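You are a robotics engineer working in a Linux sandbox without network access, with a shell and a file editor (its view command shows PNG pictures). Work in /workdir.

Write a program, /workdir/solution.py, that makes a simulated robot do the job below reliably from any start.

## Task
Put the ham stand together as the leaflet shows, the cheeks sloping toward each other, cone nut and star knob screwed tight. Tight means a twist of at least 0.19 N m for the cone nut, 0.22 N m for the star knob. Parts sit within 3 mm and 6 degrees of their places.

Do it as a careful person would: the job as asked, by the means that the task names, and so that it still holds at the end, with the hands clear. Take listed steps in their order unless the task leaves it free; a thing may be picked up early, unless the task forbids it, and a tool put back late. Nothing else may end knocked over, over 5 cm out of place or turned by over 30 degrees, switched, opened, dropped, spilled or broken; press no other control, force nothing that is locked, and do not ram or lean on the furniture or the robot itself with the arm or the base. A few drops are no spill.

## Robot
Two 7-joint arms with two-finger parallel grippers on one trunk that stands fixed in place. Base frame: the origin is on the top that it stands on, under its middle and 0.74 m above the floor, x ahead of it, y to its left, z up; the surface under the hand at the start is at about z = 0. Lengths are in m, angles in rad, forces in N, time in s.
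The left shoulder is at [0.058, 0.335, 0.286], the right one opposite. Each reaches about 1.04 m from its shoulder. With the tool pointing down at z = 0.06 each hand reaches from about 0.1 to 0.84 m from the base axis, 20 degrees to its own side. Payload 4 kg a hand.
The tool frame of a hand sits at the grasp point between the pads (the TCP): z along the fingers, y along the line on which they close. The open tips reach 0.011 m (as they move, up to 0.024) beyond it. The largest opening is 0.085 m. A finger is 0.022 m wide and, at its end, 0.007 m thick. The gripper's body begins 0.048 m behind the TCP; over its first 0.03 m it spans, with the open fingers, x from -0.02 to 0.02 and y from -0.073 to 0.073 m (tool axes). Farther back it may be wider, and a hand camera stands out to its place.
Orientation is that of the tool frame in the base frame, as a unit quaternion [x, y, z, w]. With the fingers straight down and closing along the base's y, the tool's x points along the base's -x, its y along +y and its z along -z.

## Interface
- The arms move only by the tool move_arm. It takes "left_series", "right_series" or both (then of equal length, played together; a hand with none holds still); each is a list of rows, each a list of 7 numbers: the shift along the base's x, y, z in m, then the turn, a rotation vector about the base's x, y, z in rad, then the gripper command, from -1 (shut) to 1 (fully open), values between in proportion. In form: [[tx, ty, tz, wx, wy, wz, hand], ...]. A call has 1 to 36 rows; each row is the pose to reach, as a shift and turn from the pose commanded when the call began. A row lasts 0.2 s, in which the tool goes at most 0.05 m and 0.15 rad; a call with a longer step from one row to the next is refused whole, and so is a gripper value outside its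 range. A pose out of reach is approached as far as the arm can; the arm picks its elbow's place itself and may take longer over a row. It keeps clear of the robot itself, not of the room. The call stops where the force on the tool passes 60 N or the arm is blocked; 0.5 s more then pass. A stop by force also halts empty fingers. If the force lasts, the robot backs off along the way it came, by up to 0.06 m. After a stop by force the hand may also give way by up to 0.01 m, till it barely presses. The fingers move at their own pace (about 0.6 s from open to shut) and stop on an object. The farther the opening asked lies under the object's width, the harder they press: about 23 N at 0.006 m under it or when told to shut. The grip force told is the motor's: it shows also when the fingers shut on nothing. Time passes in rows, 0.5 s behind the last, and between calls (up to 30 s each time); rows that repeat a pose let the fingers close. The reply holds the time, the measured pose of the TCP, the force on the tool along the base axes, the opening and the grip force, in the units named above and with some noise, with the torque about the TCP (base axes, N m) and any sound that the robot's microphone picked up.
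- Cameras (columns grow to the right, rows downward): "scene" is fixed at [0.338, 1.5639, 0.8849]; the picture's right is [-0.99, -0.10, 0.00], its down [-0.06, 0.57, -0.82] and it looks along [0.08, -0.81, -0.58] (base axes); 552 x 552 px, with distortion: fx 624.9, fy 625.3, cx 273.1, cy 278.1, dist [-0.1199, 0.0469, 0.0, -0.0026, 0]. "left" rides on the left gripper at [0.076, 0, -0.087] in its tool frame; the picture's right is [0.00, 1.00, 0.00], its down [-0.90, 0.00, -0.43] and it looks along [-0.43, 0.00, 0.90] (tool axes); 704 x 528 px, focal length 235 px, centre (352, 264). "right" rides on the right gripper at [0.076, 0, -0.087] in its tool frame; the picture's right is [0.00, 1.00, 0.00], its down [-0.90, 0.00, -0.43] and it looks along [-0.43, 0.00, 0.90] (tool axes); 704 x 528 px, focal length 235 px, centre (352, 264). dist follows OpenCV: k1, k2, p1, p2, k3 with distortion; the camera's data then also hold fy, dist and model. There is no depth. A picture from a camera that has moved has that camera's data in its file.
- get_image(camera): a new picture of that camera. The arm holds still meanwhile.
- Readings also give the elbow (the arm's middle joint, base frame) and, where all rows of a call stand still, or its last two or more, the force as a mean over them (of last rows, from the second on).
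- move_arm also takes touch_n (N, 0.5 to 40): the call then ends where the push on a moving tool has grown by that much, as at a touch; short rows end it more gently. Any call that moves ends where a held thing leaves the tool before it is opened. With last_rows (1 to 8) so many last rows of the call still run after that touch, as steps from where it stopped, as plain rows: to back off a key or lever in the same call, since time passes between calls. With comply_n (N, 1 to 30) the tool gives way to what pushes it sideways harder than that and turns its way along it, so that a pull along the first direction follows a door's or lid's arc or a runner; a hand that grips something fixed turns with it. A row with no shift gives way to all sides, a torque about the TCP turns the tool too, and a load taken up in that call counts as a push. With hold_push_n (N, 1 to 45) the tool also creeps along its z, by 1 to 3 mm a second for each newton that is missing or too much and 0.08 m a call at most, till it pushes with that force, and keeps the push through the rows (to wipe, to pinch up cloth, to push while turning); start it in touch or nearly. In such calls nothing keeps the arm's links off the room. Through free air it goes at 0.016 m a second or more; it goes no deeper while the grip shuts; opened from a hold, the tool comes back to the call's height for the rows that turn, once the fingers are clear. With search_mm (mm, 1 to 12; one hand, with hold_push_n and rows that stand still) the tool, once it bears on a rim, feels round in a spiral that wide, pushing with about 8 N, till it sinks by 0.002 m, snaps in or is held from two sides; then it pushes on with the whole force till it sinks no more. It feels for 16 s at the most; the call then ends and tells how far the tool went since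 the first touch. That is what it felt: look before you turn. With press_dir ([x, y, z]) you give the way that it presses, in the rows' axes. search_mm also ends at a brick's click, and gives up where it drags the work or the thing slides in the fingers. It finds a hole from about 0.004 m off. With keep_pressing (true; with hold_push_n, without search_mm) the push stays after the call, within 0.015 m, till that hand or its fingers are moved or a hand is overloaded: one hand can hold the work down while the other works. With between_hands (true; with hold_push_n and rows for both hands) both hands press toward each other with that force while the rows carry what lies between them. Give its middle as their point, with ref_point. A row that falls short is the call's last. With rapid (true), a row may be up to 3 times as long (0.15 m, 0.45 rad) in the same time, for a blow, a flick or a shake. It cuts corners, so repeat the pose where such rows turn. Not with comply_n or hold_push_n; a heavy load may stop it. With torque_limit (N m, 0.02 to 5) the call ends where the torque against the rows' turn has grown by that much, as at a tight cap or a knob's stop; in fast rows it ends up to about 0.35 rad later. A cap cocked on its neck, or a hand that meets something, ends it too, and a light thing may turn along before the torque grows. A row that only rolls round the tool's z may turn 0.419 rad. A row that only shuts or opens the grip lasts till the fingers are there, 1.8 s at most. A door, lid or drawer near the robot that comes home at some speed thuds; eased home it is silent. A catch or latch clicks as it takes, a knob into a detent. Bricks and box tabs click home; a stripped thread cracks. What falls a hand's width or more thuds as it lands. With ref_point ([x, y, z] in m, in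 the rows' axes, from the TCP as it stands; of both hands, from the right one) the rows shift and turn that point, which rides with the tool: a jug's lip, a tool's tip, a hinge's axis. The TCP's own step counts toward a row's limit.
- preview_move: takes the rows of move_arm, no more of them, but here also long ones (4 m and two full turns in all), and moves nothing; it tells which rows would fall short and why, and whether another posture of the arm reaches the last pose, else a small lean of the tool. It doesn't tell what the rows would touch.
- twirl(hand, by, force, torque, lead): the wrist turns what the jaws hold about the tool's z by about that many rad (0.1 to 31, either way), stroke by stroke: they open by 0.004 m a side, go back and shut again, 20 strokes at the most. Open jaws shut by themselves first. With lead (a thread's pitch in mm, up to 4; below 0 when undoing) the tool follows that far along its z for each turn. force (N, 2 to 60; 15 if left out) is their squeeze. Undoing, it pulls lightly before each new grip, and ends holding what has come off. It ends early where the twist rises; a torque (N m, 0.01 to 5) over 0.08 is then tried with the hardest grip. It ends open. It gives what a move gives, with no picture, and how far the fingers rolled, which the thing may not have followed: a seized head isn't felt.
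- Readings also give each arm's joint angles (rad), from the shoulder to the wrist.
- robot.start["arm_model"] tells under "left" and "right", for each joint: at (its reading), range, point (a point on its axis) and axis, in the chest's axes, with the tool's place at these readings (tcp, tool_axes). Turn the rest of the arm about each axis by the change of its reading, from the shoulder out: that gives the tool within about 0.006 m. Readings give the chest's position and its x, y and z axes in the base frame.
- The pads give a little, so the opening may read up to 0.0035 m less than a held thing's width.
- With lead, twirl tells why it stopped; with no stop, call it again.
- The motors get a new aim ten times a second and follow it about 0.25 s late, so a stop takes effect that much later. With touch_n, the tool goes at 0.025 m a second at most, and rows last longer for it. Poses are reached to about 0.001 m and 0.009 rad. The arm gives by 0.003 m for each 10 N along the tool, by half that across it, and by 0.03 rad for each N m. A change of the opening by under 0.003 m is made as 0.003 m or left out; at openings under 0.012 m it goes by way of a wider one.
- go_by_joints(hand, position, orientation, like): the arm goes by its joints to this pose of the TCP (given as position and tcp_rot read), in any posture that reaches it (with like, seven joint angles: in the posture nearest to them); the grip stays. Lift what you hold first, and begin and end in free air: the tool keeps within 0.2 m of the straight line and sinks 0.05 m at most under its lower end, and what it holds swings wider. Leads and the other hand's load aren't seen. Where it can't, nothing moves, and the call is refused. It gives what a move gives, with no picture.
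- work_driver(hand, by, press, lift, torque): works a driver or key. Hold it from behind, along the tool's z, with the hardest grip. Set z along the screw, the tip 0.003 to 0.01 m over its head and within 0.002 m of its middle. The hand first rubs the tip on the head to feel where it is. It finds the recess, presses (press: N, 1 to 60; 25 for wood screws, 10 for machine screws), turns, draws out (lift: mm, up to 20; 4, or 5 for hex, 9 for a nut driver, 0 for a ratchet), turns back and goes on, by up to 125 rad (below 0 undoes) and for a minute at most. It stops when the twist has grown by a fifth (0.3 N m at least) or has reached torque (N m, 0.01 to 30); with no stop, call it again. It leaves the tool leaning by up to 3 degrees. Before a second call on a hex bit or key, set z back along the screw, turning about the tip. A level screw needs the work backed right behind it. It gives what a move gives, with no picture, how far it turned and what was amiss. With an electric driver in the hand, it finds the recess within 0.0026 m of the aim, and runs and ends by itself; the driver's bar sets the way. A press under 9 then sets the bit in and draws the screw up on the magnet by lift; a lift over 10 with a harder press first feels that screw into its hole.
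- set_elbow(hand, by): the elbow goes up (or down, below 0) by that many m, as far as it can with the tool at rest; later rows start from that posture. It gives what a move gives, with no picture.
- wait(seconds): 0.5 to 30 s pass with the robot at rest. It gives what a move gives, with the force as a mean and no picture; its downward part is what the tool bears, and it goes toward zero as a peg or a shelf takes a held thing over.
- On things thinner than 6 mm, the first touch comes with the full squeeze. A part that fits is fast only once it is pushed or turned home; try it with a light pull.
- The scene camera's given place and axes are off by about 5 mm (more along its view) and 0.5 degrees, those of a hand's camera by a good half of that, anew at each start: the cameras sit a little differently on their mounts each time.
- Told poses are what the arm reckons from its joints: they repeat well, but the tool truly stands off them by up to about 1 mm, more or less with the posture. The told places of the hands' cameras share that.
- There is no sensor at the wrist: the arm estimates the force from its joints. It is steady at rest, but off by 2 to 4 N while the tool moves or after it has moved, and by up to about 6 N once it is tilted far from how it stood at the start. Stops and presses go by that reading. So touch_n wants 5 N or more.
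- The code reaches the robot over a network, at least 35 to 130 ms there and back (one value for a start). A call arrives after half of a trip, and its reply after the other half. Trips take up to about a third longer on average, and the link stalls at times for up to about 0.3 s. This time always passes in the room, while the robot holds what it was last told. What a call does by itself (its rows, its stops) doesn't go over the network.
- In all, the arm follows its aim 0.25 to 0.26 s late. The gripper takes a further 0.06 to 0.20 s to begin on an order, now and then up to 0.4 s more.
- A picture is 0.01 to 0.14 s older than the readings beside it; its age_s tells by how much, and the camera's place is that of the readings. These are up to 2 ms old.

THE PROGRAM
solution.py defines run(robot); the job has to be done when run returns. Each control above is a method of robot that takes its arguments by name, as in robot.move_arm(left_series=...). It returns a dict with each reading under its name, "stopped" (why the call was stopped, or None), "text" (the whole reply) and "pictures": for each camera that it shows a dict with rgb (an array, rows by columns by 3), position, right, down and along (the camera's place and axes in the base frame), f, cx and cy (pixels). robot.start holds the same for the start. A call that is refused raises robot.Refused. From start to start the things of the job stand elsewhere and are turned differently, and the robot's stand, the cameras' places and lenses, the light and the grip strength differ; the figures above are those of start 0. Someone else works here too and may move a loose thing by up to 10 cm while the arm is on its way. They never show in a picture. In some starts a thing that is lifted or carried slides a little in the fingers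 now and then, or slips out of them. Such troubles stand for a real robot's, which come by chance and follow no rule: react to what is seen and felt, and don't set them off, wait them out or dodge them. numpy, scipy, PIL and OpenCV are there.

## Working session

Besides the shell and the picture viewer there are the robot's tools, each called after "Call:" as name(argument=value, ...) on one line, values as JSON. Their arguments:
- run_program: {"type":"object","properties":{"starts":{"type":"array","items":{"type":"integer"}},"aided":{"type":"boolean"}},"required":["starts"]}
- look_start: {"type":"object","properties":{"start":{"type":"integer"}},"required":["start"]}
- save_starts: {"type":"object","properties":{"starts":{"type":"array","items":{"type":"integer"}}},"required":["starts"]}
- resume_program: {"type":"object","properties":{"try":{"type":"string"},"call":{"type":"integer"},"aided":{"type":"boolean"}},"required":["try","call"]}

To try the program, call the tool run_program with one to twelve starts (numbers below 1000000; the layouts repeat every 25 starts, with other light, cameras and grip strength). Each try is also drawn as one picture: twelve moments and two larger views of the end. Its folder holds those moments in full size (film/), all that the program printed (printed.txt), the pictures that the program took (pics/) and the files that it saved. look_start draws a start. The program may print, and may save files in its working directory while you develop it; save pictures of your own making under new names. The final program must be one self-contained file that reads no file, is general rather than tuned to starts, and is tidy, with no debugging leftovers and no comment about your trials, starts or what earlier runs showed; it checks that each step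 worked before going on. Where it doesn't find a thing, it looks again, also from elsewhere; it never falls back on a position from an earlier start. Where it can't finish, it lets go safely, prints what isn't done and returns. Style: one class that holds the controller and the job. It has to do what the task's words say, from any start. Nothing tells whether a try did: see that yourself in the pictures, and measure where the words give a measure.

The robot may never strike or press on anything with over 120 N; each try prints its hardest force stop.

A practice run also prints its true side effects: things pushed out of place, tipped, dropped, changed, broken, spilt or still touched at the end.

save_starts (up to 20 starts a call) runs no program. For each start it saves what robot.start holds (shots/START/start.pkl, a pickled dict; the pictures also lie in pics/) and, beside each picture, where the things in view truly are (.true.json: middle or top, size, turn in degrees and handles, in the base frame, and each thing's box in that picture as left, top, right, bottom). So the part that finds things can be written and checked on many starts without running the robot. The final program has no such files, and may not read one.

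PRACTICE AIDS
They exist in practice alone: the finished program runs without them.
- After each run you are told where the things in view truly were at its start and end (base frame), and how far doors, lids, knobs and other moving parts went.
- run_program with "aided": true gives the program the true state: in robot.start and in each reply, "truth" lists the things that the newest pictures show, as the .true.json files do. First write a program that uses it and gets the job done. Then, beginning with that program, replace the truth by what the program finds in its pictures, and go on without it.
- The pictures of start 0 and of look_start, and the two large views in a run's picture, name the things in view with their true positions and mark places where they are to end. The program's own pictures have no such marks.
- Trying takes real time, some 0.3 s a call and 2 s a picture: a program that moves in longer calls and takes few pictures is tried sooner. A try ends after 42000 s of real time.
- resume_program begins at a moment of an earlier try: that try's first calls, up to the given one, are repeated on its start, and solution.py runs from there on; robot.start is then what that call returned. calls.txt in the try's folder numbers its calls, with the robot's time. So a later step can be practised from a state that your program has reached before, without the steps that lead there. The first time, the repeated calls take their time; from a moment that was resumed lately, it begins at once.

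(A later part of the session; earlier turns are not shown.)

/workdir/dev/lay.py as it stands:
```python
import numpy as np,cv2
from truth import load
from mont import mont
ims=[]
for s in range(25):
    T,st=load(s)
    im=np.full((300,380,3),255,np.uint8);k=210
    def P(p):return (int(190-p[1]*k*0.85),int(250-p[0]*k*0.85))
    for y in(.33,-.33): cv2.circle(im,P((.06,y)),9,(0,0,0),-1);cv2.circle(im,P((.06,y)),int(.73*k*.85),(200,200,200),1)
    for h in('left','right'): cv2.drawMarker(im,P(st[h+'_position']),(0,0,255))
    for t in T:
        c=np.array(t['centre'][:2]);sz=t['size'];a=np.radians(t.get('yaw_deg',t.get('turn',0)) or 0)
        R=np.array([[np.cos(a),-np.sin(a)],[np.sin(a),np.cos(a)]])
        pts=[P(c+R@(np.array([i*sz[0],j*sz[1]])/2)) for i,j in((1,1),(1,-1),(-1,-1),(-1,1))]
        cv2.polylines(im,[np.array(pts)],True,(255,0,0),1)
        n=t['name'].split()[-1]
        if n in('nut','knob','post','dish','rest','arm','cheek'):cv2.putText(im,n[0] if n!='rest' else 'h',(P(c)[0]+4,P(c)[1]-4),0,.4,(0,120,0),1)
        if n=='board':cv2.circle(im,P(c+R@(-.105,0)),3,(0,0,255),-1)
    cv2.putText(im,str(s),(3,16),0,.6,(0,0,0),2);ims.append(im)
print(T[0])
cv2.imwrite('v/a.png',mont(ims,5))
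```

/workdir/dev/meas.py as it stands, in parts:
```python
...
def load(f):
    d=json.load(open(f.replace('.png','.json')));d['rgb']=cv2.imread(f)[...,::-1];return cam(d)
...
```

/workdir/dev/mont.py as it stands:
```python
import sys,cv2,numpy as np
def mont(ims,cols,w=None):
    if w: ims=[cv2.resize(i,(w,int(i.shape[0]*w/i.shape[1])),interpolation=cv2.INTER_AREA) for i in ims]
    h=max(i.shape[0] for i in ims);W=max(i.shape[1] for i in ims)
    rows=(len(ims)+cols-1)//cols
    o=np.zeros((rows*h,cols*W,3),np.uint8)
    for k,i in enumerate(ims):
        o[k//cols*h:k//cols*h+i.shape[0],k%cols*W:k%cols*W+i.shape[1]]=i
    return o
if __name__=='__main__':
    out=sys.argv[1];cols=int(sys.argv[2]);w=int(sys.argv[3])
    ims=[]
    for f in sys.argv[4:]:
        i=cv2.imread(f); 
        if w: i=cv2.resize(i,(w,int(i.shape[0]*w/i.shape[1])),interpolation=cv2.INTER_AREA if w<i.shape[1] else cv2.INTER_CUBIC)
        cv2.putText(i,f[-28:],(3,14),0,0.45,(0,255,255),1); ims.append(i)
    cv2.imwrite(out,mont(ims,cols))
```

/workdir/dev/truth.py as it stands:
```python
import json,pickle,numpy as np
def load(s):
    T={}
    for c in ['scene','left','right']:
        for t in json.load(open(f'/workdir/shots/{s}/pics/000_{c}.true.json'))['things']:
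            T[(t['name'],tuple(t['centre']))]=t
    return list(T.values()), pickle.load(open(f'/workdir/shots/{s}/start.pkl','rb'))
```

View /workdir/v/a.png

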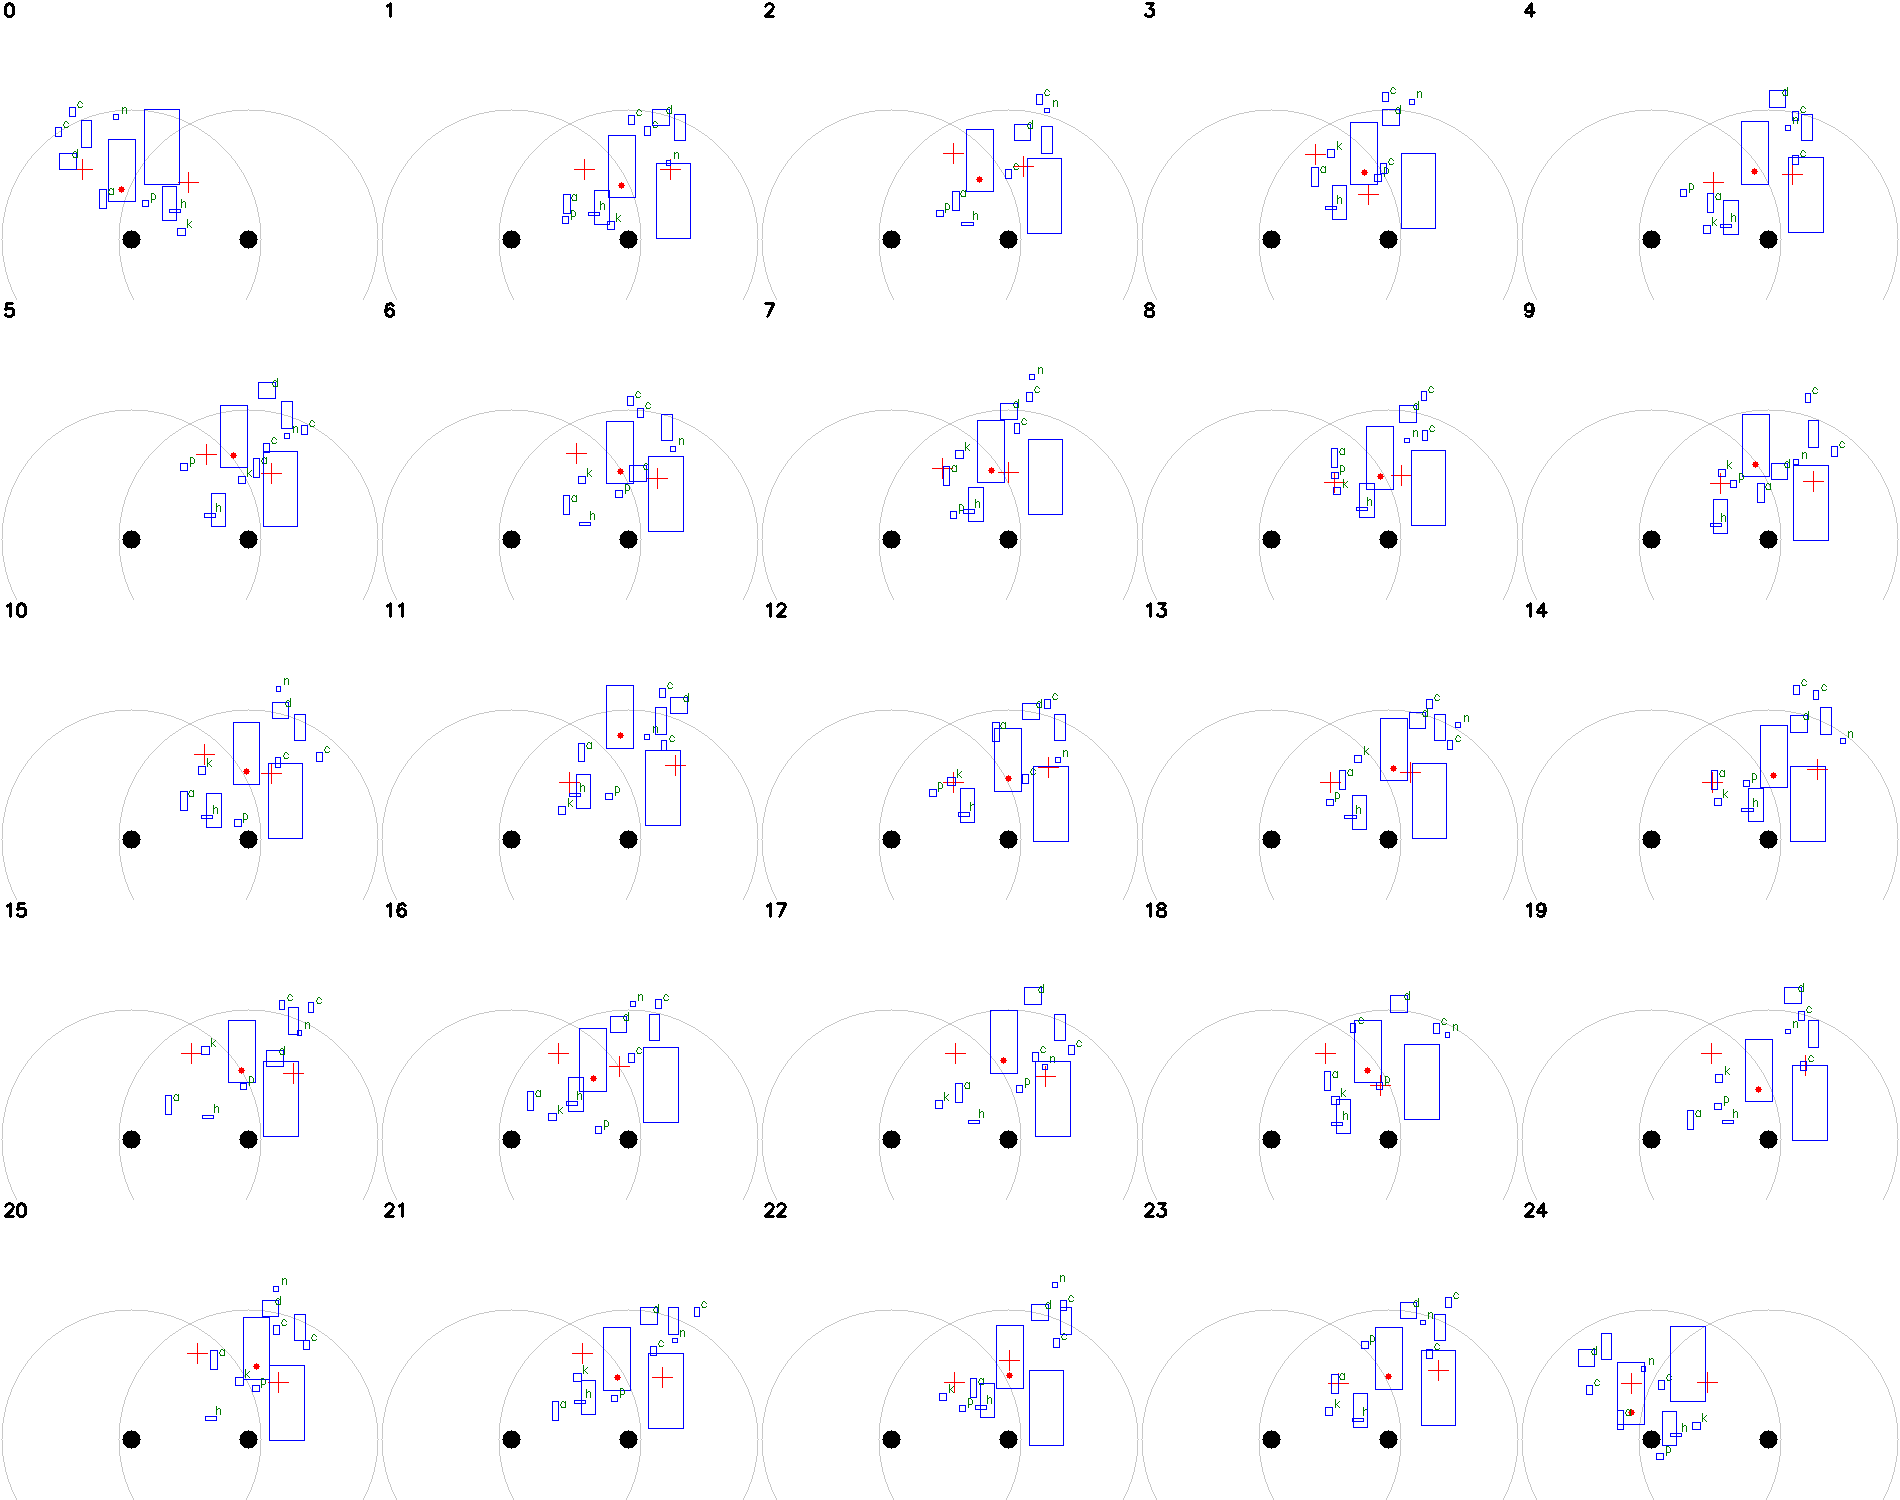

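```bash
cd /workdir; sed -i "s/t.get('yaw_deg',t.get('turn',0))/t.get('yaw',0)/; s/k=210/k=270/; s/int(250-p/int(270-p/" dev/lay.py; rm -f v/a.png; python3 dev/lay.py; ls v | head -50
```

```text
{'name': 'ham stand board', 'centre': [0.317, 0.442, 0.02], 'size': [0.35, 0.15, 0.04], 'yaw': -133.0, 'tilt': 0, 'foot_top_z': [0.0, 0.04], 'box': [544, 0, 704, 284]}
a.png
b.png
```

View /workdir/v/a.png

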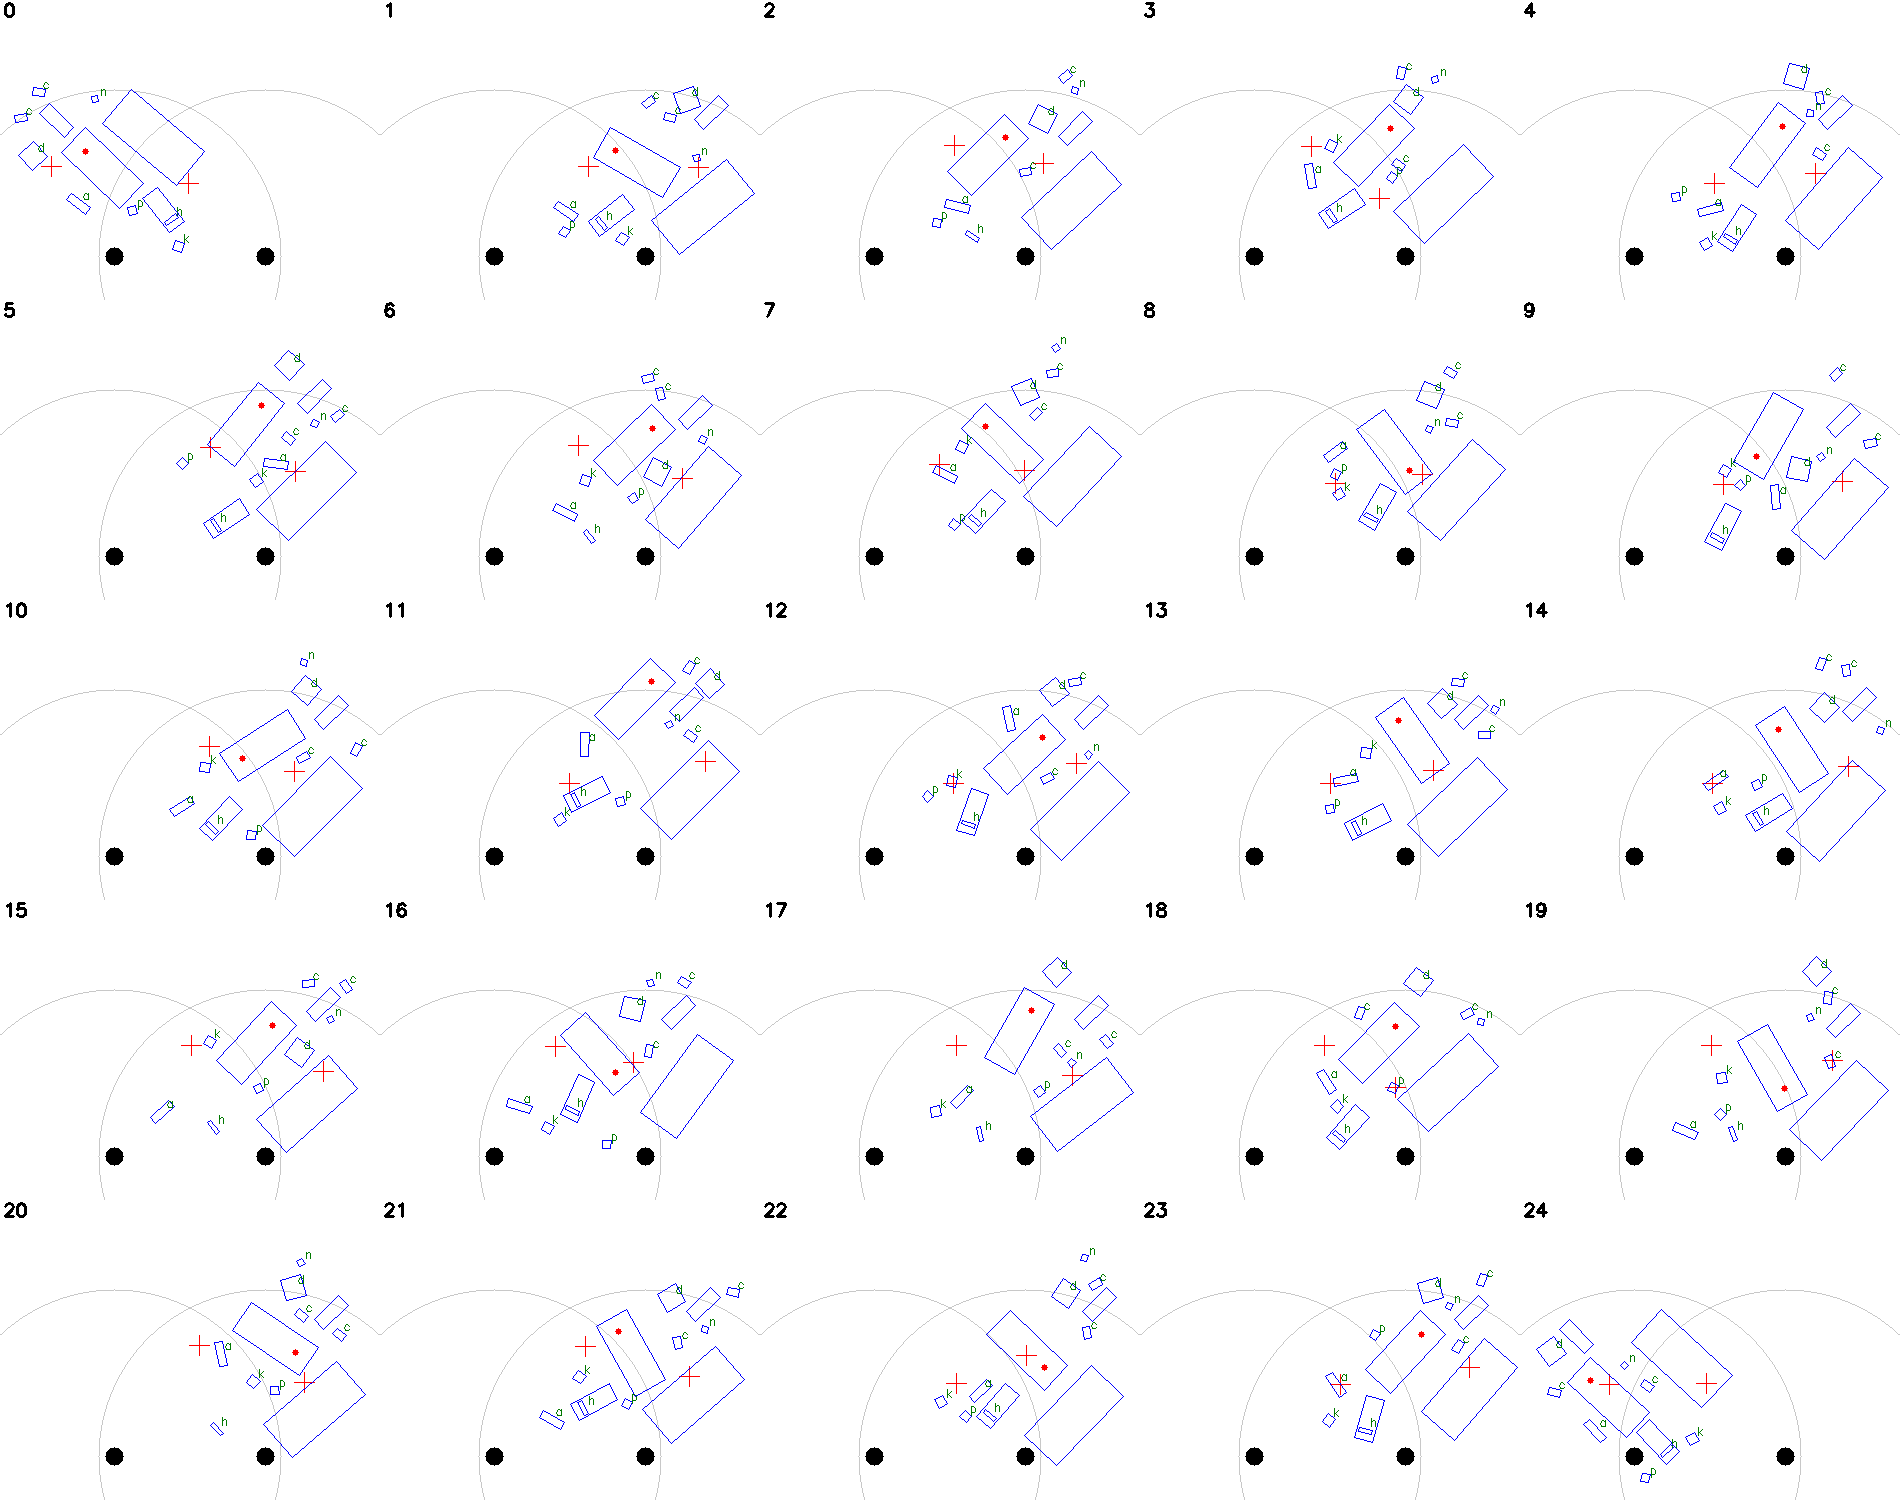

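```bash
cd /workdir; python3 - <<'EOF'
import pickle,numpy as np
for s in (0,4,11):
    st=pickle.load(open(f'shots/{s}/start.pkl','rb'))
    if s==0: print(st.keys())
    m=st['arm_model']['right']
    print(m.keys() if isinstance(m,dict) else type(m))
    if s==0: print(m)
    print(st['chest position'], m['joints'][1] if 'joints' in m else '')
EOF
tail -30 runs/008_start0/printed.txt | cut -c1-600
```

```text
dict_keys(['stopped', 'text', 'clock', 'left_position', 'left_tcp_rot', 'left_wrist_force', 'left_wrist_torque', 'left_gripper_width', 'left_grasp_force', 'left_joint angles', 'left_elbow', 'right_position', 'right_tcp_rot', 'right_wrist_force', 'right_wrist_torque', 'right_gripper_width', 'right_grasp_force', 'right_joint angles', 'right_elbow', 'chest position', 'chest axes', 'pictures', 'arm_model'])
dict_keys(['at', 'range', 'point', 'axis', 'slides', 'tcp', 'tool_axes'])
{'at': [0.82275, 0.36006, 0.01326, 1.26554, -0.00541, 1.51582, 2.33089], 'range': [[-3.05433, 3.05433], [-2.19911, 2.19911], [-3.05433, 3.05433], [0.03491, 2.53073], [-3.05433, 3.05433], [-2.04204, 2.04204], [-3.05433, 3.05433]], 'point': [[0.06, -0.33, -0.1283], [0.0639, -0.3337, 0.0], [0.119, -0.2837, 0.1969], [0.1648, -0.2249, 0.3938], [0.3037, -0.0698, 0.3824], [0.3765, 0.0069, 0.3766], [0.3764, 0.0071, 0.2091]], 'axis': [[0.0, 0.0, 1.0], [-0.733, 0.6803, 0.0], [-0.2397, -0.2582, -0.9359], [-0.7244, 0.6894, -0.0047], [-0.6885, -0.7232, 0.0547], [-0.7242, 0.6896, 0.0007], [0.0003, -0.0007, 1.0]], 'slides': [False, False, False, False, False, False, False], 'tcp': [0.3763, 0.0072, 0.0671], 'tool_axes': [[-1.0, 0.0009, 0.0003], [0.0009, 1.0, 0.0007], [-0.0003, 0.0007, -1.0]]}
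[-0.0, -0.0001, 0.286] 
dict_keys(['at', 'range', 'point', 'axis', 'slides', 'tcp', 'tool_axes'])
[0.0001, 0.0, 0.2859] 
dict_keys(['at', 'range', 'point', 'axis', 'slides', 'tcp', 'tool_axes'])
[0.0001, 0.0, 0.2856] 
elbow 2.299999999999997 [-0.154, 1.087, -0.141, 1.229, -1.672, -1.363, 0.864] [0.4272, 0.392, 0.4821] chest axes: [[1.0, 0.0, 0.0], [0.0, 1.0, 0.0], [0.0, 0.0, 1.0]]
cheek 4.71238898038469 0.7853981633974483 [0.662      0.67215236 0.05836666]
gp left [-0.08  0.39  0.4   0.    0.    0.08] [-0.756, 0.414, -1.279, 1.398, -2.744, -1.611, 2.667] [0.172, 0.4492, 0.6741] [-0.0005  0.      0.0003]
elbow 2.3999999999999986 [-0.246, 0.206, -0.412, 1.408, -3.06, -1.541, 2.985] [0.14, 0.3559, 0.6981] chest axes: [[1.0, 0.0, 0.0], [0.0, 1.0, 0.0], [0.0, 0.0, 1.0]]
gp right [0.64 0.39 0.47 0.   0.   0.93] [0.766, 0.18, 0.178, 1.201, -0.035, 1.761, 0.969] [0.1189, -0.2809, 0.7001] [ 0.0004  0.0001 -0.0001]
gp right [ 0.4   0.42  0.09  1.76 -0.75  1.17] [0.326, 0.616, -0.105, 1.911, -2.061, 1.58, 2.609] [0.2919, -0.257, 0.629] [ 0.0003 -0.0002 -0.0003]
gp left [-0.08  0.39  0.4   0.    0.    0.08] [-0.248, 0.208, -0.414, 1.408, -3.06, -1.541, 2.983] [0.14, 0.3559, 0.6981] [-0.0003 -0.0004  0.0003]
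gp left [-0.08  0.39  0.4   0.    0.   -1.49] [-0.651, 0.942, -2.053, 1.405, -2.197, -2.047, 3.063] [0.3191, 0.546, 0.5381] [-0.0008 -0.0003 -0.0005]
gp left [-0.08  0.39  0.4   0.    0.   -1.49] [-0.651, 0.941, -2.049, 1.403, -2.199, -2.047, 3.063] [0.3191, 0.546, 0.5381] [-0.001  -0.0002 -0.0004]
gp left [-0.08  0.39  0.4   0.    0.    1.65] [-0.714, 0.384, -1.194, 1.393, -2.782, -1.606, 0.548] [0.1691, 0.437, 0.678] [-0.0008 -0.0009 -0.0002]
clock: 101.2
left_position: [0.3994, 0.6002, 0.2995]
left_tcp_rot: [1.0, 0.0, 0.002, 0.0]
left_wrist_force: [1.3, 0.1, 1.0]
left_wrist_torque: [0.11, 0.22, 0.04]
left_gripper_width: 0.0425
left_grasp_force: 0.1
left_joint angles: [-0.682, 0.311, -0.009, 1.51, 0.002, 1.319, 0.674]
left_elbow: [0.1559, 0.4149, 0.6871]
right_position: [0.45, 0.1277, 0.4773]
right_tcp_rot: [0.407, 0.408, 0.578, -0.577]
right_wrist_force: [2.3, 2.5, 2.4]
right_wrist_torque: [-0.65, -0.19, 1.14]
right_gripper_width: 0.0851
right_grasp_force: 0.0
right_joint angles: [0.326, 0.62, -0.106, 1.909, -2.061, 1.583, 2.611]
right_elbow: [0.293, -0.257, 0.629]
chest position: [-0.0, -0.0001, 0.286]
chest axes: [[1.0, 0.0, 0.0], [0.0, 1.0, 0.0], [0.0, 0.0, 1.0]] 9.5
{'stopped': None, 'text': 'left hand would fall short: row 1 (row 1: joint 4 at its end (1 is at the shoulder); short by 0.338 m and 0.0 rad; no clear posture reaches the last pose from here)', 'left hand would fall short': 'row 1 (row 1: joint 4 at its end (1 is at the shoulder); short by 0.338 m and 0.0 rad; no clear posture reaches the last pose from here)', 'truth': [{'name': 'ham stand board', 'centre': [0.445, 0.381, 0.02], 'size': [0.35, 0.15, 0.04], 'yaw': -134.0, 'tilt': 0, 'foot_top_z': [0.0, 0.04]}, {'name': 'stand post', 'centre': [0.259, 0.25, 0.1], 'size': [0.036, 0.036, 0.2], 'y
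```

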